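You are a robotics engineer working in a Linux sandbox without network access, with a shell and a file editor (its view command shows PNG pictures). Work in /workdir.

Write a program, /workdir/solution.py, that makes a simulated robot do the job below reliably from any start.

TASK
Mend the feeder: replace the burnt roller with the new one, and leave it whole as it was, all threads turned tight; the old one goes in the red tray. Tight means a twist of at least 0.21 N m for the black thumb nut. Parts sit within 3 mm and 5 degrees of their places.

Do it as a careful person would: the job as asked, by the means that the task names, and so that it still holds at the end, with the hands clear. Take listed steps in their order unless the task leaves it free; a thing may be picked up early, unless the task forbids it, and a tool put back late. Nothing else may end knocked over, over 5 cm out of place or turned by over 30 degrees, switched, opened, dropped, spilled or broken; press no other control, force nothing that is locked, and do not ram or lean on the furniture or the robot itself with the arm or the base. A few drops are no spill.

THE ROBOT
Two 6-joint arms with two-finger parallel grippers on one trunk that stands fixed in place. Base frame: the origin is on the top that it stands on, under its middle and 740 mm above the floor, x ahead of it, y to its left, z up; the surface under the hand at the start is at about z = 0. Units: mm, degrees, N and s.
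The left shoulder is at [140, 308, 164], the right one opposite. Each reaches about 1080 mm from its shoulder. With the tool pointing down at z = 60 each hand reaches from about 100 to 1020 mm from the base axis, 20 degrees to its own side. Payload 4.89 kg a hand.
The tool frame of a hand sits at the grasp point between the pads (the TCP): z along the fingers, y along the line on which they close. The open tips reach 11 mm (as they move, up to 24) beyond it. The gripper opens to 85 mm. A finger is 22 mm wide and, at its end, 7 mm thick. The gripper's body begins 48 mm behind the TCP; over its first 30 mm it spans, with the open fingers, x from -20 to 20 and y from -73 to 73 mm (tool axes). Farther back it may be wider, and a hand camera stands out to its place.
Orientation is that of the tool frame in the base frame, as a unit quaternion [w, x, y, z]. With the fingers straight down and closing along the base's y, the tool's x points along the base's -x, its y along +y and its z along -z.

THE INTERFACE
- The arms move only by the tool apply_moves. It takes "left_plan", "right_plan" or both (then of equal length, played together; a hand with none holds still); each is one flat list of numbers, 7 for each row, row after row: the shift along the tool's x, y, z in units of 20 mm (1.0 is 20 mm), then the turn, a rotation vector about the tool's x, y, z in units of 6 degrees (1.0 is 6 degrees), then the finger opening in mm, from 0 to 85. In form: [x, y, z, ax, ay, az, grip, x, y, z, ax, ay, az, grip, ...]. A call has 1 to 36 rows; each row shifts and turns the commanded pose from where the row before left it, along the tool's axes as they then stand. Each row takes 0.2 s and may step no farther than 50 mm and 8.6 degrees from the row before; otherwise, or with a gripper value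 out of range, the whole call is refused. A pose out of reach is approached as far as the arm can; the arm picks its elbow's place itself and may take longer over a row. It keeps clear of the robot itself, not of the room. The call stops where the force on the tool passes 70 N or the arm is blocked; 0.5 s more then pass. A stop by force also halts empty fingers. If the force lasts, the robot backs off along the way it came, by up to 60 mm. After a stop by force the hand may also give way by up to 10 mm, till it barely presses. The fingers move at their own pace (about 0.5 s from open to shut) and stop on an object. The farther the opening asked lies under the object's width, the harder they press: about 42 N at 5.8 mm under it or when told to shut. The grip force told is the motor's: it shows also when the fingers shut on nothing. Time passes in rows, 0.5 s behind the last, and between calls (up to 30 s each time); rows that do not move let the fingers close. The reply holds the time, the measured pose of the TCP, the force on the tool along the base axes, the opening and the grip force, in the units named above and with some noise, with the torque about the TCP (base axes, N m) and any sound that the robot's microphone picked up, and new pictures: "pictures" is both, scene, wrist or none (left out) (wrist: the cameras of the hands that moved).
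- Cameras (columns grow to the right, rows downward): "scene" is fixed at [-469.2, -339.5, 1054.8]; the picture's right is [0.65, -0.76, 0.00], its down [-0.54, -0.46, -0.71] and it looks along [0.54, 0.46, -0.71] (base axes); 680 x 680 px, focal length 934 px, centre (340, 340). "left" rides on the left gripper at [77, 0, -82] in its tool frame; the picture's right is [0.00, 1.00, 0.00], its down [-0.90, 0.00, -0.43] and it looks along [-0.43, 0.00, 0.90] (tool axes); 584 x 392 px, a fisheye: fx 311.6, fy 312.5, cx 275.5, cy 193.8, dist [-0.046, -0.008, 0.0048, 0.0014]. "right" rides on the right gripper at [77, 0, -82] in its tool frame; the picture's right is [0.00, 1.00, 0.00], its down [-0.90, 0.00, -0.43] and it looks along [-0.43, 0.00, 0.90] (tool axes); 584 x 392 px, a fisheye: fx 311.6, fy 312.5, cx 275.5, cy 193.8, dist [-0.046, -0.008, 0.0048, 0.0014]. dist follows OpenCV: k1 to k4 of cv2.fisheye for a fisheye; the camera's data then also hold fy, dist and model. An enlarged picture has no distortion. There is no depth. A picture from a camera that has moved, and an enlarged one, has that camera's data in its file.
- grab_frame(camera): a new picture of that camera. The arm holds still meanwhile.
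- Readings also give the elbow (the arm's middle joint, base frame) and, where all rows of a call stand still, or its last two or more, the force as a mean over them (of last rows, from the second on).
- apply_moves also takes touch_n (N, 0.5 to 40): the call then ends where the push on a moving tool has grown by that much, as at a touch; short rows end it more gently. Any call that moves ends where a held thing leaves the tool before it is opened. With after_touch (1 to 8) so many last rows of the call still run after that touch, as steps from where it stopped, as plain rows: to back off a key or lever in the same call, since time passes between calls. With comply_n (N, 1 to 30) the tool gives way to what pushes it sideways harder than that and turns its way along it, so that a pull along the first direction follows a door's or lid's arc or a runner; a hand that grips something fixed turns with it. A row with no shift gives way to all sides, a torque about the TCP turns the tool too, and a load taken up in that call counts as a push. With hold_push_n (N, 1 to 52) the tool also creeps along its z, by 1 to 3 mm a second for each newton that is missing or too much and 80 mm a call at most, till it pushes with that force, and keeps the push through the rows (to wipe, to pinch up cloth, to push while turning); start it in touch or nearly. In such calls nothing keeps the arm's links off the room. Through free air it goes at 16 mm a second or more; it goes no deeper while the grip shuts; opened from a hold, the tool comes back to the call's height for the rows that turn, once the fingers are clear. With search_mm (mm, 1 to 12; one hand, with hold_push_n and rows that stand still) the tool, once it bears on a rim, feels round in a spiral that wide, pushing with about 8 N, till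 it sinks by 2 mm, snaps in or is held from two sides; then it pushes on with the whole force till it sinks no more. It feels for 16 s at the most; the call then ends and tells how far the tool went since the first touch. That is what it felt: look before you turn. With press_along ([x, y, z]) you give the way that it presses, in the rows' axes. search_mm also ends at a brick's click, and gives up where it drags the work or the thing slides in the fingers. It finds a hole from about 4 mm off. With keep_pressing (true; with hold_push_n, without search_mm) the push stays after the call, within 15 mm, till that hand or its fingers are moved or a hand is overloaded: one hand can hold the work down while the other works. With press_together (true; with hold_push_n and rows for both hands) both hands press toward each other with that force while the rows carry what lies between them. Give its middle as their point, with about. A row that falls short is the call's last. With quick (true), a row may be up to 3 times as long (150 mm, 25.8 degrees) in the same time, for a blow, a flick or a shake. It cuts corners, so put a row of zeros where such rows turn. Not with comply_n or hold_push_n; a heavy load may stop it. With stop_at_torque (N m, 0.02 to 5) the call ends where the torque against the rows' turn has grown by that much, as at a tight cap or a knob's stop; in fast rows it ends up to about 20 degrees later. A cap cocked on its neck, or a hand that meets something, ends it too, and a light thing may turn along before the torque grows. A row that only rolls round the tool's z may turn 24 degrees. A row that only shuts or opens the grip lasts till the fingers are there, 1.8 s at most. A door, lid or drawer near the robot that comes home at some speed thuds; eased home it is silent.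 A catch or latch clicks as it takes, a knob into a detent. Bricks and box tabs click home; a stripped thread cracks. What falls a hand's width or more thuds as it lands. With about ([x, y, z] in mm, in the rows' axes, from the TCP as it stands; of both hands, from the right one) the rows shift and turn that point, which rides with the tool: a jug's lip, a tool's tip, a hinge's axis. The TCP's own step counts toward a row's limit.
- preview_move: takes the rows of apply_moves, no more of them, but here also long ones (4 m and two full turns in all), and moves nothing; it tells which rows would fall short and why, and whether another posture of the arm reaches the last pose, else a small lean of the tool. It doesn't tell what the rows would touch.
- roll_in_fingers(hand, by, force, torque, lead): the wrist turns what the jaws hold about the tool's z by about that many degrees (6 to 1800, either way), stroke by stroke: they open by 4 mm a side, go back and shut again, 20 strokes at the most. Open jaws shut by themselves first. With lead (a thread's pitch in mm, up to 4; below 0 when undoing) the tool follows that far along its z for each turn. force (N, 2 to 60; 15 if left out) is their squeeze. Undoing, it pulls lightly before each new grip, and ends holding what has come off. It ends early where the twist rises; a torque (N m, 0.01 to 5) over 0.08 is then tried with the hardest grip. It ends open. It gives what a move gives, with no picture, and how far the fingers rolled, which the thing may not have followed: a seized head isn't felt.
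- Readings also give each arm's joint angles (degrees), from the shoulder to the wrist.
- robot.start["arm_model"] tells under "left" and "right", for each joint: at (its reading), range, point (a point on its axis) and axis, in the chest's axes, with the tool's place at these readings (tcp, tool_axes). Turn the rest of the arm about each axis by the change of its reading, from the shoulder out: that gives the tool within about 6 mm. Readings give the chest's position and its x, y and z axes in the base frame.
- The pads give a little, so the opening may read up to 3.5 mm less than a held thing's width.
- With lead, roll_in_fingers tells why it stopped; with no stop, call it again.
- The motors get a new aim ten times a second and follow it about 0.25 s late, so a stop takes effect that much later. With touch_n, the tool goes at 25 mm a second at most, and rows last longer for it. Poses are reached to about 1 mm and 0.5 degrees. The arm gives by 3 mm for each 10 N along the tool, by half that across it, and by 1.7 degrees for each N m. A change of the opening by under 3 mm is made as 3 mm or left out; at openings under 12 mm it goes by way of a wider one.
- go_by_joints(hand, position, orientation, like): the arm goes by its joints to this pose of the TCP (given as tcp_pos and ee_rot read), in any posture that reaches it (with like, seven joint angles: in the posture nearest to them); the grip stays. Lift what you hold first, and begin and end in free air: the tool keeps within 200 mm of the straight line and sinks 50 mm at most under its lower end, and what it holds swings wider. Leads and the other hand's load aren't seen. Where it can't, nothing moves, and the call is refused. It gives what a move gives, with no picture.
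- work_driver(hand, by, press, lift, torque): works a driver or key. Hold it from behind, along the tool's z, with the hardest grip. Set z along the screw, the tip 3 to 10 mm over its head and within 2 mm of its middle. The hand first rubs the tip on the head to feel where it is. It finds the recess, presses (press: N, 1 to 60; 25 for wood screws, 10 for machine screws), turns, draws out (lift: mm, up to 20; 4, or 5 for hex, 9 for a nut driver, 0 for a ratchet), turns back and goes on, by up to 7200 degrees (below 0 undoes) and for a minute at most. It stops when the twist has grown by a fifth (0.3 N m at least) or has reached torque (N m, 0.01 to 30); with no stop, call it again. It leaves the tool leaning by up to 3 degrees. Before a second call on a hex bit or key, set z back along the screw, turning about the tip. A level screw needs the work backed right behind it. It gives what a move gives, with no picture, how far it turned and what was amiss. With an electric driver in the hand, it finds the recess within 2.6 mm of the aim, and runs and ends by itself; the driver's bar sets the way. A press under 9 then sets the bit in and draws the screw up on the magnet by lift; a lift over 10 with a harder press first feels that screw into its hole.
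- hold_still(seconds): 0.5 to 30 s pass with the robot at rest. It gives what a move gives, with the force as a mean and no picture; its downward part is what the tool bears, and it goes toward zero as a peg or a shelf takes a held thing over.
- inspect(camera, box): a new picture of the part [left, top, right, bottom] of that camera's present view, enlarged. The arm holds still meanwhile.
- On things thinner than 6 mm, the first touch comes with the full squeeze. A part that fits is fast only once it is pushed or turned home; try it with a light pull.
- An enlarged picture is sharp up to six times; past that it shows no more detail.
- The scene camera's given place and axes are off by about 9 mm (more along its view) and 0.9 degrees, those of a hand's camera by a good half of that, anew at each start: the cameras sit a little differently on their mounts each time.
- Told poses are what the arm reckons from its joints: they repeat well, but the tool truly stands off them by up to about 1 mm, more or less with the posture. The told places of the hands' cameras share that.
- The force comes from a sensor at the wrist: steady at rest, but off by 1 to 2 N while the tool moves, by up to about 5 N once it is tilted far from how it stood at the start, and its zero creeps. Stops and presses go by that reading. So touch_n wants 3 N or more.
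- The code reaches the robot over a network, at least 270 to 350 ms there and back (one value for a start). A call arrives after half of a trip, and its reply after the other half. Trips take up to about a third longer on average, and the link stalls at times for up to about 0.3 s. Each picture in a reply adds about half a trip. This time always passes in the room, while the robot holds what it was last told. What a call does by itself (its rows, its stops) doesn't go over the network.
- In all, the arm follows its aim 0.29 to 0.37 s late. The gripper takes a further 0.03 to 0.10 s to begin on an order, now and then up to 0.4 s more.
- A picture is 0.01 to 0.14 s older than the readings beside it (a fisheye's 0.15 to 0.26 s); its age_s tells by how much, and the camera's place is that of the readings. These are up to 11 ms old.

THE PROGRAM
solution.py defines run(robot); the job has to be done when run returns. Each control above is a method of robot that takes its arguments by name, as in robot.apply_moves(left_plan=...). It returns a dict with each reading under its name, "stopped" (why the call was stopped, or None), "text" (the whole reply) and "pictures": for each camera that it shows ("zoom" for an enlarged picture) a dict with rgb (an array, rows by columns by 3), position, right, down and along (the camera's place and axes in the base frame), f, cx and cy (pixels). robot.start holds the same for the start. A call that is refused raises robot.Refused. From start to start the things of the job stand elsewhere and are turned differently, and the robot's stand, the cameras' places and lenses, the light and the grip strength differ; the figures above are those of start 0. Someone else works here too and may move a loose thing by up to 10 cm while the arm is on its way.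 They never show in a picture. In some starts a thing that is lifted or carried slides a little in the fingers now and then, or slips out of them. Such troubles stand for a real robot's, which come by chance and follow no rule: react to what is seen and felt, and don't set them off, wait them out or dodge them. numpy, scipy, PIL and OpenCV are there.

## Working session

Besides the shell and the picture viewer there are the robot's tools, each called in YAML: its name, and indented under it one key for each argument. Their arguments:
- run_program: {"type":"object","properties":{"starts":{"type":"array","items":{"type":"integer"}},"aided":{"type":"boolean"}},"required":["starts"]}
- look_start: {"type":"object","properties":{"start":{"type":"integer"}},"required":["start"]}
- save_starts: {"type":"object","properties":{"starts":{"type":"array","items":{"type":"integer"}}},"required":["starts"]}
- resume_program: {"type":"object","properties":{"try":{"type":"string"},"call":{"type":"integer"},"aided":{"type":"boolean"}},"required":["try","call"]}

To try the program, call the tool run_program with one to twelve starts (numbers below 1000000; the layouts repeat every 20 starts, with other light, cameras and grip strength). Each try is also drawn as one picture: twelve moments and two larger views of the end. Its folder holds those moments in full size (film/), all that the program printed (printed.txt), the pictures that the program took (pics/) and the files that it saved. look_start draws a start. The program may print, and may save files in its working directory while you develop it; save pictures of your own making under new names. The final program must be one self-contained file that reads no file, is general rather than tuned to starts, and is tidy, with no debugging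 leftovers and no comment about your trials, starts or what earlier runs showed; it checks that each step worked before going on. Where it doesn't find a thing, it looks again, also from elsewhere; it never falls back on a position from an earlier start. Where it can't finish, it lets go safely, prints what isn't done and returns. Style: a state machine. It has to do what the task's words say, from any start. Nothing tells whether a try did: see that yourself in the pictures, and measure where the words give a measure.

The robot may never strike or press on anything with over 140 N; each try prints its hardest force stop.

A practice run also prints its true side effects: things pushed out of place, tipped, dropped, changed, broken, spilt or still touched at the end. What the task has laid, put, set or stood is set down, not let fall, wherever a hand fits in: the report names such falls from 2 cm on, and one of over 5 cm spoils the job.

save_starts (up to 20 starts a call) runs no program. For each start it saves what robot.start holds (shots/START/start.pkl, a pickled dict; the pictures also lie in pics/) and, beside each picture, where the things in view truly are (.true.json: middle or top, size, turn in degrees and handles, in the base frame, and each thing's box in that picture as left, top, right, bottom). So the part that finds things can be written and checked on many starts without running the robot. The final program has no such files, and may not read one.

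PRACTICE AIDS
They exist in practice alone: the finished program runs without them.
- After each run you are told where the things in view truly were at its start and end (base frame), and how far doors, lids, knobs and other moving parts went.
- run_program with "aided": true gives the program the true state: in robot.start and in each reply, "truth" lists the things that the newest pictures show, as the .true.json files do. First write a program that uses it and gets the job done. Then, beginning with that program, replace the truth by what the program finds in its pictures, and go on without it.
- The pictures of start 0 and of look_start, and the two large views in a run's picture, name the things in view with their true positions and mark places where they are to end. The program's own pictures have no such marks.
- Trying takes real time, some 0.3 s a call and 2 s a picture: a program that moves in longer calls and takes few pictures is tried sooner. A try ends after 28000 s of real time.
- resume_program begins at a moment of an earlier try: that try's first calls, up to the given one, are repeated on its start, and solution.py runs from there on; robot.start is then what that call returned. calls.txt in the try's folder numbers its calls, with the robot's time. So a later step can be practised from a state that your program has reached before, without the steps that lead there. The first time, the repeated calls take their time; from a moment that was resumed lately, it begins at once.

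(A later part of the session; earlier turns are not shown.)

```bash
cd /workdir && cat src/1_shapes.py src/2_parts.py
```

```text
"""Mends the feeder: strips it, swaps the burnt roller for the new one and builds it up again.

The hand nearer to the feeder does the work while the other keeps out of the way. Things are
found by laying their known outlines on the hand camera's pictures, every route is checked
against a model of the room, and every contact is felt for. Job is the state machine.
"""
import copy
import itertools
import math
from collections import namedtuple
from enum import Enum, auto

import cv2
import numpy as np
from scipy.spatial.transform import Rotation

# ------------------------------------------------------------------ geometry
# A pose is a 4 x 4 matrix. Lengths are mm, angles degrees.


def shift(x=0.0, y=0.0, z=0.0):
    pose = np.eye(4)
    pose[:3, 3] = x, y, z
    return pose


def turn(x=0.0, y=0.0, z=0.0):
    pose = np.eye(4)
    pose[:3, :3] = Rotation.from_rotvec([x, y, z], degrees=True).as_matrix()
    return pose


DOWN = turn(x=180)    # a tool that points straight down, with its camera toward +x


def inverse(pose):
    return np.linalg.inv(pose)


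def apply(pose, points):
    return np.asarray(points, float) @ pose[:3, :3].T + pose[:3, 3]


def spin_of(pose):
    return Rotation.from_matrix(pose[:3, :3]).as_rotvec(degrees=True)


def step_between(a, b):
    """The shift and the turn, in a's axes, that lead from a to b."""
    change = inverse(a) @ b
    return np.append(change[:3, 3], spin_of(change))


def nudged(pose, step):
    """The pose shifted by step[:3] and turned by step[3:], in its own axes."""
    return pose @ shift(*step[:3]) @ turn(*step[3:])


def differences(a, b):
    """The distance and the angle between two poses."""
    return np.linalg.norm(step_between(a, b).reshape(2, 3), axis=1)


def apart(a, b):
    """The distance between two poses, seen from above."""
    return float(np.hypot(*(a[:2, 3] - b[:2, 3])))


def raised(pose, by):
    return shift(z=by) @ pose


def at_height(pose, z):
    return raised(pose, z - pose[2, 3])


def heading(pose):
    return math.degrees(math.atan2(pose[1, 0], pose[0, 0]))


def levelled(pose):
    """An upright pose on the table under this one."""
    return shift(*pose[:2, 3]) @ turn(z=heading(pose))


def lean_of(pose):
    """The angle between a pose's z axis and straight up."""
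    return math.degrees(math.acos(np.clip(pose[2, 2], -1, 1)))


def wrap(angle, period=360.0):
    return (angle + period / 2) % period - period / 2


def line(start, goal, stride=30.0):
    """Evenly spaced poses from just after start up to goal."""
    step, (length, angle) = step_between(start, goal), differences(start, goal)
    count = max(1, math.ceil(length / stride - 1e-6), math.ceil(angle / 8))
    return [nudged(start, step * k / count) for k in range(1, count + 1)]


def helix(start, angle, lead=0.0, stride=22.5):
    """Poses that roll round start's z axis and advance along it by lead for each full turn."""
    count = max(1, math.ceil(abs(angle) / stride - 1e-6))
    return [start @ turn(z=part) @ shift(z=lead * part / 360) for part in angle * np.arange(1, count + 1) / count]


def block(xs, ys, zs):
    return np.array([(x, y, z) for x in xs for y in ys for z in zs], float)


def drum(radius, zs, at=(0.0, 0.0), sides=40):
    a = np.arange(sides) * 2 * np.pi / sides
    return np.array([(at[0] + radius * c, at[1] + radius * s, z)
                     for z in zs for c, s in zip(np.cos(a), np.sin(a))])


def tip_reach(gap):
    """How far the finger tips stand beyond the grasp point at this opening."""
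    return float(np.interp(gap, [0, 22, 29, 34, 43, 60, 72, 85],
                           [24.3, 24.1, 23.7, 23.3, 22.1, 19.1, 15.7, 10.8]))


def finger_solids(gap):
    """What the gripper hides from its own camera, in the tool's frame."""
    tip, solids = tip_reach(gap), [block((-20, 20), (-40, 40), (-75, -48))]
    for side in (-1, 1):
        def across(*outward):
            return [side * (gap / 2 + distance) for distance in outward]
        solids.append(block((-11.5, 11.5), across(0, 8), (tip - 38, tip + 0.3)))
        solids.append(block((-8, 8), across(6, 15), (tip - 38, tip - 4)))
        solids.append(np.vstack([block((-18, 18), across(3, 32), (tip - 50, tip - 38)),
                                 block((-20, 20), (side * 12, side * 75), (-55,))]))
    return solids


# ---------------------------------------------------------------- the things

class Kind:
    """The look of a thing, as convex solids in a frame that sits in the middle of its foot.

    period is the turn after which it looks the same (0 if it is round), tips the height over
    its foot at which the finger tips hold it, and holes the rims that show in its top or foot.
    A drab thing is told from its background by contrast as much as by colour.
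    """

    def __init__(self, name, colour, solids, period=0, tips=2.0, holes=(), drab=0.0, either_way_up=False):
        self.name, self.colour, self.solids, self.period = name, colour, solids, period
        self.tips, self.holes, self.drab, self.either_way_up = tips, holes, drab, either_way_up
        self.length, self.width, self.height = np.ptp(np.vstack(solids), axis=0)
        self.long = period == 180
        self.opening = self.width + 16
        self.middle = shift(z=self.height / 2)

    def at(self, pose):
        return [apply(pose, solid) for solid in self.solids]


STUD, STUD_TOP = 92.0, 106.0      # the feeder's studs: how far from its middle, and how high
SHAFT, SHAFT_TOP = 22.25, 98.0    # the rollers' shafts
PLATE_TOP, TRAY_FLOOR = 18.0, 4.0
PITCH = 1.25
TIGHT = 0.30                      # N m; well over what is asked, well under what the thread bears

NUT = Kind("thumb nut", "black",
           [drum(13.6, (4, 18), sides=24)]
           + [drum(4.5, (4, 18), (10.5 * math.cos(a), 10.5 * math.sin(a)), 24)
              for a in (np.arange(8) + 0.5) * np.pi / 4]
           + [drum(7.3, (0, 4), sides=16)], period=45, tips=3.3, drab=0.3,
           holes=[drum(4.2, (18,)), drum(4.2, (0,)), drum(7.3, (0,))])
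GUARD = Kind("guard", "orange",
             [block((side * 43, side * 108), (-22, 22), (0, 3)) for side in (-1, 1)]
             + [block((side * 43, side * 46), (-22, 22), (0, 24)) for side in (-1, 1)]
             + [block((-46, 46), (-22, 22), (21, 24))], period=180, tips=8.0,
             holes=[drum(4.5, (3,), (u, 0)) for u in (-STUD, STUD)])
CAP = Kind("cap", "blue", [np.vstack([drum(11, (0, 10)), drum(10.5, (14,))])], drab=0.3,
           holes=[drum(5, (0,))])
BAR = Kind("bridge bar", "grey", [block((-108, 108), (-17, 17), (0, 10))], period=180, tips=2.5, drab=0.4,
           holes=[drum(r, (10,), (side * u, 0)) for r, u in ((4.5, STUD), (5.5, SHAFT)) for side in (-1, 1)])
COLLAR = Kind("collar", "brass", [drum(12, (0, 12))], drab=0.3, either_way_up=True)
OLD_ROLLER, NEW_ROLLER = (
    Kind(name, colour, [drum(21.5, (0.5, 47.5)), drum(5, (0, 48), sides=8)], tips=26.0,
         holes=[drum(11, (48,)), drum(11, (0,))], drab=drab, either_way_up=True)
    for name, colour, drab in (("burnt roller", "brown", 0.5), ("new roller", "tan", 0.0)))
TRAY = Kind("red tray", "red",
            [np.vstack([drum(radius, (z,), (x, y), 16) for radius, z in ((10, 0), (13.5, 33))
                        for x in (-52, 52) for y in (-38, 38)])], period=180)
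FEEDER = Kind("feeder", "grey", [block((-125, 125), (-55, 55), (0, PLATE_TOP)),
                                 block((-108, 108), (-23, 23), (PLATE_TOP, 112))], period=180)
LEAFLET = Kind("leaflet", "white",
               [np.vstack([block((-210, 210), (-96.5, 96.5), (0,)), block((-210, 210), (40,), (265,))])],
               period=360)
WALL = Kind("wall", "white", [block((-2000, 2000), (0, 200), (-700, 2000))], period=360)


class Place(Enum):
    FEEDER = "on the feeder"
    TABLE = "on the table"
    TRAY = "in the red tray"
    HAND = "in the hand"
    AWKWARD = "lying awkwardly"
    LOST = "somewhere else"
    ROOM = "part of the room"


class Thing:
    """One thing: where it was last seen, and its home on the feeder if it has one."""

    def __init__(self, kind, place=Place.TABLE):
        self.kind, self.place = kind, place
        self.pose = self.home = None
        self.fast = False
        self.tilts = None    # the tilts of the tool that it has to be taken with, if not just any

    def solids(self):
        return self.kind.at(self.pose)
```

```bash
cd /workdir && cat src/3_vision.py
```

```text
# -------------------------------------------------------------------- vision

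TABLE_TINT = np.array([-0.15, -0.10])    # log(red / green) and log(blue / green) of the table top


def ramp(values, zero, one):
    return np.clip((values - zero) / (one - zero), 0, 1)


class Lens:
    """What has been learnt about one camera: its colour cast and how it sits on its mount."""

    def __init__(self):
        self.gains = None
        self.mount = np.eye(4)

    def balance(self, rgb):
        """Takes the colour cast from the green table top, which fills much of a wide view."""
        log = np.log(cv2.GaussianBlur(rgb, (0, 0), 2).astype(np.float32) + 4)
        tint = log[..., ::2] - log[..., 1:2]
        green = (tint.sum(2) < -0.12) & (tint.max(2) < 0.03) & (log[..., 1] > 3.7)
        if green.mean() > 0.03:
            red, blue = np.exp(TABLE_TINT - np.median(tint[green], 0))
            self.gains = np.float32([red, 1, blue])


class View:
    """A picture together with the place of its camera and of the fingers in it."""

    def __init__(self, picture, lens, tool=None, gap=85.0):
        self.lens, self.tool, self.gap = lens, tool, gap
        self.raw = picture["rgb"]
        self.height, self.width = self.raw.shape[:2]
        self.focal = np.array([picture["f"], picture.get("fy", picture["f"])], float)
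        self.centre = np.array([picture["cx"], picture["cy"]], float) - 0.5
        self.bend = picture.get("dist")
        self.told = shift(*picture["position"])
        axes = np.array([picture[k] for k in ("right", "down", "along")], float).T
        self.told[:3, :3] = Rotation.from_matrix(axes).as_matrix()
        if lens.gains is None:
            lens.balance(self.raw)
        self.cache = {}

    @property
    def pose(self):
        return self.told @ self.lens.mount

    def shrink(self, factor):
        size = round(self.width * factor), round(self.height * factor)
        factor = np.divide(size, (self.width, self.height))
        self.raw, (self.width, self.height) = cv2.resize(self.raw, size, interpolation=cv2.INTER_AREA), size
        self.focal, self.centre = self.focal * factor, (self.centre + 0.5) * factor - 0.5

    def moved(self, tool):
        """The same camera, with no picture of its own, for another pose of the tool."""
        view = copy.copy(self)
        view.told, view.tool = tool @ inverse(self.tool) @ self.told, tool
        return view

    def flat(self, points):
        """Points as an ideal pinhole camera of focal length 1 sees them."""
        local = apply(inverse(self.pose), points)
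        return local[..., :2] / np.maximum(local[..., 2:], 1e-3)

    def pixels(self, points):
        flat = self.flat(points)
        if self.bend is not None:
            radius = np.linalg.norm(flat, axis=-1, keepdims=True) + 1e-9
            flat = flat * self.bent(np.arctan(radius)) / radius
        return flat * self.focal + self.centre

    def bent(self, angle):
        return angle * np.polyval([*self.bend[::-1], 1], angle ** 2)

    def on_level(self, pixels, z):
        """Where the rays through these pixels meet the level z; far off if they never do."""
        flat = (np.asarray(pixels, float) - self.centre) / self.focal
        if self.bend is not None:
            radius = np.linalg.norm(flat, axis=-1, keepdims=True) + 1e-9
            angles = np.linspace(0, 1.4, 300)
            flat = flat * np.tan(np.interp(radius, self.bent(angles), angles)) / radius
        rays = np.concatenate([flat, np.ones_like(flat[..., :1])], -1) @ self.pose[:3, :3].T
        eye = self.pose[:3, 3]
        return eye + rays * ((z - eye[2]) / np.minimum(rays[..., 2:], -1e-3))

    def within(self, pixels, border=2):
        x, y = pixels[..., 0], pixels[..., 1]
        inside = (x > border) & (y > border) & (x < self.width - 1 - border) & (y < self.height - 1 - border)
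        if self.bend is not None:
            inside &= np.linalg.norm((pixels - self.centre) / self.focal, axis=-1) < 0.93
        return inside

    def scale(self, point):
        """Pixels per mm at that point."""
        return self.focal[0] / np.linalg.norm(np.asarray(point) - self.pose[:3, 3])

    def sample(self, image, pixels):
        pixels = np.clip(pixels, -1e4, 1e4).astype(np.float32)
        return cv2.remap(image, pixels[..., 0], pixels[..., 1], cv2.INTER_LINEAR,
                         borderMode=cv2.BORDER_REPLICATE)

    def fingers(self):
        return [] if self.tool is None else [apply(self.tool, s) for s in finger_solids(self.gap)]

    def in_front(self, solids):
        """The parts of these convex solids that lie before the camera."""
        for solid in solids:
            depth = apply(inverse(self.pose), solid)[:, 2] - 10
            front = depth > 0
            if front.any():
                share = (depth[front, None] / (depth[front, None] - depth[~front]))[..., None]
                cuts = solid[front, None] * (1 - share) + solid[~front] * share
                yield np.vstack([solid[front], cuts.reshape(-1, 3)])

    def cover(self, solids):
        """The pixels that these convex solids would cover."""
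        mask = np.zeros((self.height, self.width), np.uint8)
        for solid in self.in_front(solids):
            corners = solid[hull_of(self.flat(solid))[0]]
            rim = np.linspace(corners, np.roll(corners, -1, 0), 16, endpoint=False, axis=1)
            cv2.fillPoly(mask, [np.int32(np.clip(self.pixels(rim.reshape(-1, 3)), -3e4, 3e4) * 8)], 1, shift=3)
        return mask > 0

    def clear(self):
        """The pixels that show the room rather than the fingers or the lens's rim."""
        if "clear" not in self.cache:
            grid = np.stack(np.meshgrid(np.arange(self.width), np.arange(self.height)), -1)
            self.cache["clear"] = self.within(grid, 0) & ~self.cover(self.fingers())
        return self.cache["clear"]

    def rgb(self):
        if "rgb" not in self.cache:
            gains = 1 if self.lens.gains is None else self.lens.gains
            self.cache["rgb"] = cv2.GaussianBlur(self.raw.astype(np.float32) * gains, (0, 0), 1.0)
        return self.cache["rgb"]

    def colour(self, name):
        """From 0 to 1 for each pixel: how well it fits the named colour."""
        if name not in self.cache:
            hue, purity, light = cv2.split(cv2.cvtColor(self.rgb(), cv2.COLOR_RGB2HSV))
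            purity = purity * light / (light + 6)

            def near(middle, half, least):
                off = np.abs(wrap(hue - middle))
                return ramp(off, half * 1.2 + 1, half * 0.8 - 1) * ramp(purity, least * 0.7, least * 1.3)

            green = near(135, 50, 0.07) * ramp(purity, 0.5, 0.4)
            usual = np.median(light[green > 0.5]) if (green > 0.5).mean() > 0.01 else np.percentile(light, 70)
            makers = {
                "green": lambda: green,
                "orange": lambda: near(20, 11, 0.30) * ramp(light / usual, 0.35, 0.55),
                "tan": lambda: near(31, 13, 0.25),
                "brown": lambda: near(20, 25, 0.16) * ramp(light / usual, 1.0, 0.8),
                "brass": lambda: near(46, 17, 0.42),
                "blue": lambda: near(210, 22, 0.35),
                "red": lambda: near(358, 12, 0.28),
                "black": lambda: ramp(light / usual, 0.72, 0.45) * ramp(purity * light / usual, 0.2, 0.12)
                * (1 - green * ramp(light / usual, 0.2, 0.35)),
                "grey": lambda: (1 - green) * ramp(purity, 0.36, 0.24) * ramp(light / usual, 0.3, 0.5),
                "white": lambda: (1 - green) * ramp(purity, 0.25, 0.17) * ramp(light / usual, 0.8, 1.0),
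            }
            self.cache[name] = np.float32(makers[name]())
        return self.cache[name]


def hull_of(flat):
    """The corners of the convex hull, in order, and the outward normals of its sides."""
    order = cv2.convexHull(np.float32(flat), returnPoints=False)[:, 0]
    sides = np.roll(flat[order], -1, 0) - flat[order]
    normals = np.c_[sides[:, 1], -sides[:, 0]] / (np.linalg.norm(sides, axis=1, keepdims=True) + 1e-12)
    if normals[0] @ (flat[order].mean(0) - flat[order[0]]) > 0:
        normals = -normals
    return order, normals


def outline(view, kind, pose, blockers):
    """Points on a thing's visible rims, their outward normals in the picture, and which lie on holes."""
    solids, count = kind.at(pose), len(kind.solids)
    eye = apply(inverse(pose), view.pose[:3, 3])
    rims = solids + [apply(pose, hole) for hole in kind.holes
                     if (eye[2] - hole[0, 2]) * (1 if hole[0, 2] else -1) > 0.2 * np.linalg.norm(eye)]
    shapes = [view.flat(solid) for solid in [*rims, *view.in_front(blockers)]]
    hulls = [hull_of(flat) for flat in shapes]
    step = 4 / view.focal[0]
    points, sides, owners = [], [], []
    for index, rim in enumerate(rims):
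        order, normals = hulls[index]
        ring = np.append(order, order[0])
        along = np.append(0, np.cumsum(np.linalg.norm(np.diff(shapes[index][ring], axis=0), axis=1)))
        marks = np.arange(min(step, along[-1]) / 2, along[-1], max(step, along[-1] / 400))
        side = np.searchsorted(along, marks) - 1
        share = ((marks - along[side]) / (along[side + 1] - along[side]))[:, None]
        points.append(rim[ring[side]] * (1 - share) + rim[ring[side + 1]] * share)
        sides.append(rim[ring[side + 1]] - rim[ring[side]])
        owners.append(np.c_[np.full(len(side), index), normals[side]])
    points, sides, owners = np.vstack(points), np.vstack(sides), np.vstack(owners)
    flat, pixels, on_hole = view.flat(points), view.pixels(points), owners[:, 0] >= count
    keep = view.within(pixels, 5)
    for index, (order, normals) in enumerate(hulls):
        outside = (flat @ normals.T - (shapes[index][order] * normals).sum(1)).max(1)
        if index < count:
            keep &= (owners[:, 0] == index) | on_hole | (outside > 0.02 * step)
        elif index >= len(rims):
            keep &= outside > 1.2 * step
    tangent = view.pixels(points + 0.1 * sides / np.linalg.norm(sides, axis=1, keepdims=True)) - pixels
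    normals = np.c_[tangent[:, 1], -tangent[:, 0]] / (np.linalg.norm(tangent, axis=1, keepdims=True) + 1e-12)
    normals *= np.sign((normals * owners[:, 1:]).sum(1, keepdims=True))
    return points[keep], normals[keep], on_hole[keep]


def find_edges(view, colour, drab, pixels, normals, reach):
    """How far along each normal the colour ends, in pixels, and how clearly (0 to 1)."""
    offsets = np.arange(-math.ceil(reach) - 4, math.ceil(reach) + 5.0)
    probes = pixels[:, None] + offsets[:, None] * normals[:, None]
    member, rgb = view.sample(view.colour(colour), probes), view.sample(view.rgb(), probes)
    ends = np.maximum(member[:, :-8], member[:, 1:-7]) - np.minimum(member[:, 8:], member[:, 7:-1])
    ends = np.clip(ends, drab[:, None], 1)
    slope = np.linalg.norm(rgb[:, 2:] - rgb[:, :-2], axis=2)
    score = ends * np.sqrt(slope[:, 3:-3]) * np.exp(-0.5 * (offsets[4:-4] / reach) ** 2)
    row, best = np.arange(len(pixels)), score.argmax(1)
    peak = best + 3
    for _ in range(2):
        peak = peak + np.stack([slope[row, peak + k] for k in (-1, 0, 1)]).argmax(0) - 1
    before, top, after = (slope[row, peak + k] for k in (-1, 0, 1))
    fine = np.clip(0.5 * (before - after) / np.minimum(before - 2 * top + after, -1e-6), -0.5, 0.5)
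    return offsets[peak + 1] + fine, ramp(ends[row, best], 0.1, 0.45) * ramp(top, 2.5, 7)


def fit(kind, pose, views, doubt, reaches, blockers=(), mount_doubt=(0,) * 6):
    """Lays a thing's outline on the pictures; returns its pose and how well that is supported.

    The support is the share of the rim that agrees, along or across the thing, whichever is less.
    doubt tells how far the pose may be off in its own six axes, and reaches how far from the
    outline each round looks for edges. With mount_doubt, the camera's seat is corrected as well.
    """
    lens = views[0].lens
    sigma = np.array([*doubt, *mount_doubt], float)
    free = np.flatnonzero(sigma)
    first_mount, state, support = lens.mount, np.zeros(12), 0.0

    def misses(trial):
        lens.mount = nudged(first_mount, trial[6:])
        placed = nudged(pose, trial[:6])
        return np.concatenate([((view.pixels(apply(placed, points)) - found) * normals).sum(1) / scale
                               for view, points, normals, found, scale, _ in rims])

    for reach in reaches:
        placed, rims = nudged(pose, state[:6]), []
        for view in views:
            points, normals, on_hole = outline(view, kind, placed, view.fingers() + list(blockers))
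            if len(points) > 8:
                pixels, scale = view.pixels(points), view.scale(placed[:3, 3])
                off, clarity = find_edges(view, kind.colour, np.where(on_hole, 1, kind.drab),
                                          pixels, normals, max(2, reach * scale))
                rims.append((view, apply(inverse(placed), points), normals,
                             pixels + off[:, None] * normals, scale, clarity))
        if not rims:
            return placed, 0.0
        clarity = np.concatenate([rim[5] for rim in rims])
        grain = np.concatenate([np.full(len(rim[5]), max(reach * 0.35, 0.7 / rim[4])) for rim in rims])
        miss = misses(state)
        slopes = np.stack([(misses(state + 0.01 * np.eye(12)[k]) - miss) / 0.01 for k in free], 1)
        step = np.zeros(len(free))
        for _ in range(6):
            weight = 0.2 * clarity / grain ** 2 / (1 + ((miss + slopes @ step) / grain) ** 2 / 2) ** 2
            step = -np.linalg.solve(slopes.T @ (slopes * weight[:, None]) + np.diag(sigma[free] ** -2),
                                    slopes.T @ (weight * miss) + state[free] / sigma[free] ** 2)
        state[free] += step
        agrees, telling = (np.abs(misses(state)) < 2 * grain + 0.3) & (clarity > 0.3), slopes[:, :2] ** 2
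        support = float((agrees @ telling / (telling.sum(0) + 1)).min())
    return nudged(pose, state[:6]), support


def fit_standing(kind, pose, view, blockers, doubt=10.0):
    """Fits a thing that rests at a known height, so that only its place and its turn are open."""
    reaches = [reach for reach in (12, 9, 6, 4, 2.5) if reach <= doubt] + ([2.5] if kind is TRAY else [1.5, 1, 0.7])
    sigma = (doubt, doubt, 0, 0, 0, 10 if kind.period else 0)
    seeds = (0, -15, 15) if kind is NUT else (0,)
    return max((fit(kind, pose @ turn(z=seed), [view], sigma, reaches, blockers) for seed in seeds),
               key=lambda result: result[1])


def fit_fallen(kind, guess, views):
    """Fits a part that may lie any way up; of two poses that agree, the one that shows more wins."""
    def evidence(result):
        pose, support = result
        return (2 * support - 1) * sum(len(outline(view, kind, pose, view.fingers())[0]) for view in views)

    ways = [turn()] + [turn(y=8 * side) for side in (-1, 1)]
    if not kind.long:
        ways = [turn(y=lean) @ turn(z=yaw) for lean in (0, 180) for yaw in range(0, kind.period or 1, 15)]
        ways += [turn(z=yaw) @ turn(y=lean) for lean in (45, 90, 135) for yaw in range(0, 360, 45)]
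    spin = 15 if kind.period else 0
    rough = [fit(kind, guess @ kind.middle @ way @ inverse(kind.middle), views, (8, 8, 8, 15, 15, spin),
                 (8, 6, 4, 3, 2)) for way in ways]
    pose, support = max((fit(kind, pose, views, (2, 2, 2, 8, 8, spin), (2, 1.2, 0.8))
                         for pose, _ in sorted(rough, key=evidence)[-8:]), key=evidence)
    if kind.either_way_up and lean_of(pose) > 90:
        pose = pose @ kind.middle @ turn(y=180) @ inverse(kind.middle)
    return pose, support


def stands_out(kind, view, points):
    """From 0 to 1 for each point: whether the view shows a lump of this kind's size and colour there."""
    pixels = view.pixels(points)
    scales = view.focal[0] / np.linalg.norm(points - view.pose[:3, 3], axis=1)
    spokes = scales[:, None, None] * drum(kind.width / 2, (0,), sides=16)[:, :2]
    inner, outer = pixels[:, None] + 0.7 * spokes, pixels[:, None] + 1.35 * spokes
    member, log = view.colour(kind.colour), np.log(view.rgb() + 10)
    fitting = np.float32(np.maximum(member, 1.3 * kind.drab * (1 - view.colour("green"))) * view.clear())
    contrast = ramp(np.linalg.norm(view.sample(log, inner) - view.sample(log, outer), axis=2), 0.04, 0.25)
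    sides = view.sample(fitting, inner) * contrast * (1 - 0.4 * view.sample(member, outer))
    return np.minimum(sides[:, :8], sides[:, 8:]).mean(1) * view.within(pixels)


def find(kind, view, blockers, level=0.0):
    """Every place where a thing of this kind seems to stand in a wide view, as (score, pose)."""
    seen = view.clear() & ~view.cover(blockers)
    mask = cv2.morphologyEx(np.uint8((view.colour(kind.colour) > 0.5) & seen), cv2.MORPH_CLOSE, np.ones((3, 3)))
    for contour in cv2.findContours(mask, cv2.RETR_EXTERNAL, cv2.CHAIN_APPROX_NONE)[0]:
        if cv2.contourArea(contour) < 20:
            continue
        blob = cv2.drawContours(np.zeros_like(mask), [contour], 0, 1, cv2.FILLED) > 0
        ground = view.on_level(contour[:, 0], level + 0.6 * kind.height)
        (x, y), (length, width), angle = cv2.minAreaRect(np.float32(ground[:, :2]))
        pose = shift(x, y, level) @ turn(z=angle if length >= width else angle + 90)
        if math.hypot(x, y) < 1100 and 0.3 < blob.sum() / (view.cover(kind.at(pose)).sum() + 1) < 1.8:
            pose, support = fit_standing(kind, pose, view, blockers, 12)
            shape = view.cover(kind.at(pose))
            around = (cv2.dilate(np.uint8(shape), np.ones((15, 15))) > 0) & ~shape & seen
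            on_table = 1 if level else ramp(view.colour("green")[around].sum() / (around.sum() + 1), 0.15, 0.5)
            yield support * on_table * (shape & blob).sum() / (shape | blob).sum(), pose


def find_leaflet(views, feeder):
    """Tries the leaflet's face at every place behind the feeder; None if it fits nowhere."""
    def face(across, up):
        return np.array([(x, -96.5 + 0.457 * s, max(0.0, 0.889 * s)) for x in across for s in up])

    inner = np.vstack([face(range(-195, 196, 65), (12, 100, 200)), face((-195, 195), (50, 150))])
    outer = np.vstack([face(range(-195, 196, 65), (-30,)), face((-228, 228), (12, 50, 100, 150))])
    places = apply(feeder, [(u, v, 0) for u in range(-400, 401, 12) for v in range(150, 560, 12)])
    best = (0.4 * len(inner), None)
    for yaw in heading(feeder) + np.arange(-60, 61, 4):
        score = np.zeros(len(places))
        for view in views:
            sheet = np.float32(view.clear()) * (view.colour("white") - view.colour("green"))
            sheet = cv2.copyMakeBorder(sheet[1:-1, 1:-1], 1, 1, 1, 1, cv2.BORDER_CONSTANT)
            for sign, points in ((1, inner), (-1, outer)):
                pixels = view.pixels(places[:, None] + apply(turn(z=yaw), points))
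                score += sign * view.sample(sheet, pixels).sum(1)
        if score.max() > best[0]:
            best = (score.max(), shift(*places[score.argmax()]) @ turn(z=yaw))
    return best[1]


class Table:
    """A map of where bare table top has been seen."""

    CELL = 10.0
    CORNER = np.array([-500.0, -1200.0])

    def __init__(self):
        x, y = np.meshgrid(np.arange(170), np.arange(240), indexing="ij")
        self.cells = np.dstack([x * self.CELL + self.CORNER[0], y * self.CELL + self.CORNER[1], 0 * x])
        self.bare = np.zeros(x.shape, bool)

    def read(self, view, blockers=()):
        """Which cells the view shows, and which of them are green."""
        pixels = view.pixels(self.cells)
        shown = view.sample(np.float32(view.clear() & ~view.cover(blockers)), pixels) > 0.99
        shown &= view.within(pixels) & (np.linalg.norm(view.flat(self.cells), axis=-1) < 1.8)
        return shown, shown & (view.sample(cv2.GaussianBlur(view.colour("green"), (0, 0), 1.5), pixels) > 0.5)

    def add(self, view):
        self.bare |= self.read(view)[1]

    def room_at(self, points):
        """How far the bare top reaches round each point."""
        tidy = cv2.medianBlur(np.uint8(self.bare), 3)
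        room = cv2.distanceTransform(np.pad(tidy[1:-1, 1:-1], 1), cv2.DIST_L2, 5) * self.CELL
        index = np.int32(np.round((np.asarray(points)[..., :2] - self.CORNER) / self.CELL))
        return room[np.clip(index[..., 0], 0, room.shape[0] - 1), np.clip(index[..., 1], 0, room.shape[1] - 1)]
```

```bash
cd /workdir && cat src/4_room.py src/5_hand.py
```

```text
# ----------------------------------------------------------------- clearance
# The moving hand is a set of balls (x, y, z, radius); what it must not meet are Obstacles.

Obstacle = namedtuple("Obstacle", "back half round")
Posture = namedtuple("Posture", "swing roll span housing upper_arm forearm wrist")

ROLL_LIMIT = 168.0
UPPER_ARM, FOREARM = 425.0, 392.2
TIGHTEST_FOLD = 153.0    # the wrist comes no nearer to the shoulder than this


def crate(pose, xs, ys, zs, is_round=False):
    low, high = np.array([xs, ys, zs], float).T
    return Obstacle(inverse(pose @ shift(*(low + high) / 2)), (high - low) / 2, is_round)


def rod(a, b, radius):
    along = np.subtract(b, a, dtype=float)
    pose = shift(*a) @ turn(z=math.degrees(math.atan2(along[1], along[0])))
    pose = pose @ turn(y=math.degrees(math.atan2(math.hypot(*along[:2]), along[2])))
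    return crate(pose, (-radius, radius), (-radius, radius), (0, np.linalg.norm(along)), True)


TRUNK = [rod((0, 0, 0), (0, 0, 78), 56), crate(np.eye(4), (-100, 76), (-32, 32), (70, 100)),
         rod((0, 0, 100), (-100, 0, 620), 22), rod((-100, 0, 620), (-100, 0, 1100), 28)]


def obstacles_of(thing):
    kind, pose = thing.kind, thing.pose
    if kind is TRAY:
        return ([crate(pose, xs, (-50, 50), (0, 35)) for xs in ((-65, -60), (60, 65))]
                + [crate(pose, (-65, 65), ys, (0, 35)) for ys in ((-50, -45), (45, 50))])
    if kind is LEAFLET:
        return [crate(pose @ shift(y=-105) @ turn(x=-27), (-225, 225), (0, 200), (-10, 310))]
    solids = kind.solids if kind in (FEEDER, GUARD) else [np.vstack(kind.solids)]
    return [crate(pose, *zip(solid.min(0), solid.max(0)), is_round=kind.period < 180) for solid in solids]


def distances(balls, obstacles):
    """For each ball, the distance from its surface to the nearest obstacle."""
    back, half, is_round = (np.array(column) for column in zip(*obstacles))
    local = np.abs(balls[:, :3] @ back[:, :3, :3].transpose(0, 2, 1) + back[:, None, :3, 3])
    local[is_round, :, :2] = np.linalg.norm(local[is_round, :, :2], axis=2, keepdims=True) * [1, 0]
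    over = local - half[:, None]
    return (np.linalg.norm(np.maximum(over, 0), axis=2) + np.minimum(over.max(2), 0)).min(0) - balls[:, 3]


def carried(pose, balls):
    return np.c_[apply(pose, balls[:, :3]), balls[:, 3]]


def beads(a, b, radius, count):
    return np.c_[np.linspace(a, b, count), np.full(count, radius)]


def hand_balls(gap):
    """The gripper with its camera, in the tool's frame; all but the finger tips with some margin."""
    tip = tip_reach(gap)
    balls = [(82, 0, -94, 26), (55, 0, -112, 18), (-50, 0, -102, 30), (0, 0, -105, 45),
             (0, 0, -140, 46), (0, 0, -175, 48), (0, 0, -210, 48)]
    for side in (-1, 1):
        balls += [(x, side * (gap / 2 + 4), tip - z, 4.5) for x in (-7, 7) for z in (4.5, 14, 26)]
        balls += [(0, side * (gap / 2 + 8), tip - z, 8) for z in (13, 26)]
        balls += [(0, side * (gap / 2 + 16), tip - 50, 19), (0, side * 18, -70, 24),
                  (0, side * 50, -66, 24), (0, side * 48, -90, 24)]
    return np.array(balls, float)


def height_over_table(balls):
    return (balls[:, 2] - balls[:, 3]).min()


def load_balls(kind):
    radius = kind.width / 2
    end = kind.length / 2 - radius
    return np.vstack([beads((-end, 0, z), (end, 0, z), radius + 2, 9 if kind.long else 1)
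                      for z in (0.35 * kind.height, 0.65 * kind.height)])


def base_of(side):
    return shift(60, 420 * side)


def swing_to(side, wrist):
    """The heading of the arm on this side (1 left, -1 right) when its wrist is at that point."""
    x, y = wrist[:2] - base_of(side)[:2, 3]
    return math.atan2(y, x) + side * math.asin(min(1.0, 133.5 / math.hypot(x, y)))


def upright_tool(side, place, roll):
    """The tool pointing down at a place, with the arm's last joint at this angle."""
    return shift(*place[:3, 3]) @ turn(z=math.degrees(swing_to(side, place[:3, 3])) + 180 - roll) @ DOWN


def posture(side, tool):
    """How the arm stands for a pose of its tool; None if it cannot reach it."""
    shoulder, axis = apply(base_of(side), (0, 0, 164)), tool[:3, 2]
    wrist = tool[:3, 3] - 242 * axis
    if math.hypot(*(wrist - shoulder)[:2]) < 150:
        return None
    swing = swing_to(side, wrist)
    ahead = np.array([math.cos(swing), math.sin(swing), 0])
    inward = side * np.array([ahead[1], -ahead[0], 0])
    back = side * np.cross(axis, inward)
    back /= np.linalg.norm(back)
    knuckle = wrist + 99.7 * back
    out, up = (knuckle - shoulder) @ ahead, (knuckle - shoulder)[2]
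    span = math.hypot(out, up)
    roll = math.degrees(math.atan2(np.cross(back, tool[:3, 0]) @ axis, back @ tool[:3, 0]))
    if not 122 < span < UPPER_ARM + FOREARM - 15 or abs(swing) > 2.9 or abs(roll) > ROLL_LIMIT + 4:
        return None
    rise = math.atan2(up, out) + math.acos((UPPER_ARM ** 2 + span ** 2 - FOREARM ** 2) / (2 * UPPER_ARM * span))
    elbow = shoulder + UPPER_ARM * (math.cos(rise) * ahead + [0, 0, math.sin(rise)])
    return Posture(math.degrees(swing), roll, span, (shoulder - 60 * inward, shoulder + 205 * inward),
                   (shoulder + 138 * inward, elbow + 138 * inward),
                   (elbow + 7 * inward, knuckle - 126.5 * inward), (knuckle, wrist))


def own_obstacles(side, stance):
    """The parts of an arm that its own hand could meet."""
    foot = base_of(side)[:3, 3]
    return [rod(foot, foot + (0, 0, 110), 76), rod(*stance.housing, 72), rod(*stance.upper_arm, 68)]


def arm_balls(stance):
    return np.vstack([beads(*stance.upper_arm, 62, 6)[1:], beads(*stance.forearm, 55, 6),
                      beads(stance.forearm[1], stance.wrist[0], 55, 3), beads(*stance.wrist, 55, 2)])


def sweep(side, start, goal, bulge):
    """Poses that swing round the arm's base, rather than cut across it, and unwind the wrist."""
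    def polar(pose):
        stance, local = posture(side, pose), inverse(base_of(side)) @ pose
        azimuth = stance.swing + wrap(math.degrees(math.atan2(local[1, 3], local[0, 3])) - stance.swing)
        local = turn(z=-azimuth) @ local
        lean = np.cross((0, 0, -1), local[:3, 2])
        lean *= (180 - lean_of(local)) / (np.linalg.norm(lean) + 1e-9)
        yaw = heading(turn(*-lean) @ local)
        return np.array([azimuth, local[0, 3], local[2, 3], *lean[:2],
                         180 - stance.roll + wrap(yaw - 180 + stance.roll)])

    def poses(count):
        for share in np.arange(1, count + 1) / count:
            azimuth, radius, z, lean_x, lean_y, yaw = first + share * (last - first)
            radius += bulge * math.sin(share * math.pi)
            yield base_of(side) @ turn(z=azimuth) @ shift(radius, 0, z) @ turn(lean_x, lean_y) @ turn(z=yaw) @ DOWN

    first, last = polar(start), polar(goal)
    fine = [start, *poses(24)]
    widest = np.max([differences(a, b) for a, b in zip(fine, fine[1:])], axis=0)
    return list(poses(max(1, math.ceil(24 * max(widest / (30, 7.8))))))


# ------------------------------------------------------------------ the hand

class Setback(Exception):
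    """A step did not go as meant; the job may still be saved."""


class Hand:
    """One arm with its gripper and camera.

    Rows are steps from the commanded pose, which no reading tells. So aim keeps track of it by
    dead reckoning, and a Kalman filter, with doubt as its covariance, trims it by the readings.
    """

    SCATTER = np.diag(np.repeat([0.45, 0.25], 3) ** 2)    # of the tool about the commanded pose

    def __init__(self, robot, name, things):
        self.robot, self.name, self.things = robot, name, things
        self.side = 1 if name == "left" else -1
        self.other = None
        self.load, self.grip = None, None    # the thing held, and its pose in the tool's frame
        self.barred = []                     # poses at which the arm has met something unseen
        self.lens = Lens()
        self.read(robot.start)
        self.aim, self.doubt, self.opening = self.pose, self.SCATTER, min(self.gap, 85.0)
        self.camera = View(robot.start["pictures"][name], self.lens, self.pose)

    def read(self, reply):
        w, x, y, z = reply[f"{self.name}_ee_rot"]
        self.pose = shift(*reply[f"{self.name}_tcp_pos"])
        self.pose[:3, :3] = Rotation.from_quat([x, y, z, w]).as_matrix()
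        self.force = np.array(reply.get(f"{self.name}_mean force") or reply[f"{self.name}_force"], float)
        self.twist = reply[f"{self.name}_torque"][2]
        self.gap = reply[f"{self.name}_finger_gap"]

    def has_lost_load(self):
        return self.load is not None and self.gap < self.load.kind.width - 4

    # Moving

    def plan(self, poses, openings):
        """The rows that lead through the poses, rounded as the robot rounds them, and their true path."""
        path, rows = [self.aim], []
        for pose, opening in zip(poses, openings):
            step = step_between(path[-1], pose)
            if abs(step[5]) > 8.5:
                step[[0, 1, 3, 4]] = 0
            step = np.append(step[:3].round(1), step[3:].round(2))
            rows += [*step / (20, 20, 20, 6, 6, 6), opening]
            path.append(nudged(path[-1], step))
        return {f"{self.name}_plan": [float(value) for value in rows]}, path

    def advance(self, aim):
        change = inverse(aim) @ self.aim
        spin, lever = change[:3, :3], np.radians(change[:3, 3])
        carry = np.block([[spin, np.cross(lever, spin.T).T], [0 * spin, spin]])
        self.aim, self.doubt = aim, carry @ self.doubt @ carry.T + 0.02 * self.SCATTER

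    def trim(self):
        gain = self.doubt @ inverse(self.doubt + self.SCATTER)
        self.aim = nudged(self.aim, gain @ step_between(self.aim, self.pose))
        self.doubt = self.doubt - gain @ self.doubt

    def play(self, poses, openings=None, **limits):
        """Goes through the poses, one to a row; tells whether a touch or a twist ended it early."""
        openings = openings or [self.opening] * len(poses)
        for first in range(0, len(poses), 36):
            rows, path = self.plan(poses[first:first + 36], openings[first:])
            reply = self.robot.apply_moves(**rows, **limits)
            self.read(reply)
            stopped, self.opening = reply["stopped"], openings[first:first + 36][-1]
            if stopped:
                legs = [(a, step_between(a, b)) for a, b in zip(path, path[1:])]
                reached, step = min(((nudged(a, step * share), step) for a, step in legs
                                     for share in np.linspace(0, 1, 12)),
                                    key=lambda place: differences(place[0], self.pose).sum())
                self.advance(reached)
                self.doubt = self.doubt + np.outer(step, step) / (step @ step + 1e-6)
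            else:
                self.advance(path[-1])
            astray = differences(self.aim, self.pose).max() > 7 + 3 * math.sqrt(self.doubt.trace())
            if astray or "measured" in (stopped or ""):
                self.aim, self.doubt = self.pose, self.SCATTER
            if self.has_lost_load():
                raise Setback(f"the {self.load.kind.name} slipped out of the fingers")
            if astray or (stopped and not limits):
                raise Setback(f"the {self.name} arm did not get there: {stopped or 'it fell short'}")
            if stopped:
                return True
        return False

    def move(self, goal, stride=20.0, **limits):
        return self.play(line(self.aim, goal, stride), **limits)

    def feel_in(self):
        """Presses lightly and feels round in a spiral until the load sinks onto its pin."""
        rows, _ = self.plan([self.aim] * 3, [self.opening] * 3)
        self.read(self.robot.apply_moves(**rows, hold_push_n=8, search_mm=4))
        self.aim, self.doubt = self.pose, 4 * self.SCATTER

    def set_opening(self, opening):
        self.play([self.aim], [min(opening, 85.0)])

    def let_go(self, opening):
        self.load = None
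        self.set_opening(opening)

    # Keeping clear

    def surroundings(self, skip=()):
        """Everything but this arm, its load, and the things in skip."""
        obstacles = list(TRUNK)
        for thing in self.things:
            if thing.pose is not None and thing.place in (Place.TABLE, Place.TRAY, Place.ROOM) and thing not in skip:
                obstacles += obstacles_of(thing)
        stance = posture(self.other.side, self.other.aim)
        if stance:
            obstacles += own_obstacles(self.other.side, stance)
            obstacles += [rod(*stance.forearm, 65), rod(stance.forearm[1], stance.wrist[0], 65),
                          rod(*apply(self.other.aim, [(0, 0, 25), (0, 0, -300)]), 110)]
        return obstacles

    def clearance(self, tool, obstacles, gap=None):
        """How much room the arm, the hand and its load have in this pose; below 0 they have none."""
        stance = posture(self.side, tool)
        balls = carried(tool, hand_balls(gap or self.gap))
        if (stance is None or height_over_table(balls) < 0
                or any(differences(tool, pose).max() < 25 for pose in self.barred)):
            return -math.inf
        if self.load:
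            balls = np.vstack([balls, carried(tool @ self.grip, load_balls(self.load.kind))])
        return min(distances(balls, obstacles + own_obstacles(self.side, stance)).min(),
                   distances(arm_balls(stance), obstacles).min(), stance.span - TIGHTEST_FOLD)

    def can_reach(self, poses):
        """Asks the robot, which knows its own body best."""
        poses = poses[::-math.ceil(len(poses) / 36)][::-1]
        reply = self.robot.preview_move(**self.plan(poses, [self.opening] * len(poses))[0])
        return "every row is in reach" in reply["text"]

    def routes(self, goal):
        """Ways to a pose that keep clear of everything, the lowest first."""
        obstacles = self.surroundings()
        margin = np.clip(min(self.clearance(pose, obstacles) for pose in (self.aim, goal)) - 3, -8, 10)

        def clear(poses):
            return all(self.clearance(pose, obstacles) >= margin for pose in poses)

        for height in (0, 150, 190, 250, 320, 400):
            up, over = (at_height(pose, max(height, pose[2, 3])) for pose in (self.aim, goal))
            rise, fall = line(self.aim, up), line(over, goal)
            if not clear([over, *rise, *fall]):
                return
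            for bulge in (0, 70, -70, 150, -150) if height > 150 else (0,):
                if clear(across := sweep(self.side, up, over, bulge)):
                    yield rise + across + fall

    def travel(self, goal, beyond=()):
        """Goes to a pose from which those beyond can be reached; False if there is no way."""
        for poses in itertools.islice(self.routes(goal), 3):
            if self.can_reach(poses + list(beyond)):
                trail = [self.aim, *poses]
                try:
                    self.play(poses + poses[-1:] * 2)
                except Setback:
                    if not self.has_lost_load():
                        self.back_off(trail)
                    raise
                self.trim()
                return True
        return False

    def back_off(self, trail):
        """Returns a few rows along the way it came, and shuns the place where it was stopped."""
        self.barred.append(self.aim)
        reached = int(np.argmin([differences(pose, self.aim).sum() for pose in trail]))
        way = [self.aim, *trail[max(0, reached - 4):max(1, reached)][::-1]]
        self.play([pose for a, b in zip(way, way[1:]) for pose in line(a, b)])

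    def ranked(self, tools, gap=None, obstacles=None):
        """Those of the poses that are clear, also from above, the roomiest and nearest first."""
        obstacles, now, merits = obstacles or self.surroundings(), posture(self.side, self.aim), []
        for tool in tools:
            room = min(self.clearance(pose, obstacles, gap) for pose in (tool, hover(tool, 45), hover(tool)))
            if room > 0 and abs(roll := posture(self.side, tool).roll) < ROLL_LIMIT - 8:
                merits.append((min(room, 20) - 0.04 * abs(roll - (now.roll if now else 0)), tool))
        return [tool for _, tool in sorted(merits, key=lambda merit: -merit[0])]

    def go_above(self, tools, height=90.0):
        """Hovers over the first of the poses that the arm can get to, and returns it; else None."""
        for tool in itertools.islice(tools, 16):
            if self.travel(hover(tool, height), line(hover(tool, height), tool)):
                return tool
        return None

    # Looking

    def look(self):
        picture = self.robot.grab_frame(camera=self.name)["pictures"][self.name]
        return View(picture, self.lens, self.pose, self.gap)

    def zoom(self, solids, margin=12.0):
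        """An enlarged picture of the part of the present view that holds these solids."""
        camera, points = self.camera.moved(self.pose), np.vstack(solids)
        pixels = camera.pixels(points)
        low, high = pixels.min(0), pixels.max(0)
        half = np.clip((high - low).max() / 2 + margin * camera.scale(points.mean(0)), 35, 190)
        middle = np.clip((low + high) / 2, half, np.array([camera.width, camera.height]) - half)
        box = [int(value) for value in (*(middle - half), *(middle + half))]
        picture = self.robot.inspect(camera=self.name, box=box)["pictures"]["zoom"]
        view = View(picture, self.lens, self.pose, self.gap)
        view.shrink(min(1.0, 5 / view.scale(points.mean(0))))
        return view


def hover(tool, height=90.0):
    """The pose from which the tool comes in: along its axis, and straight down at the last."""
    return raised(tool, min(height, 20)) @ shift(z=min(0, 20 - height))
```

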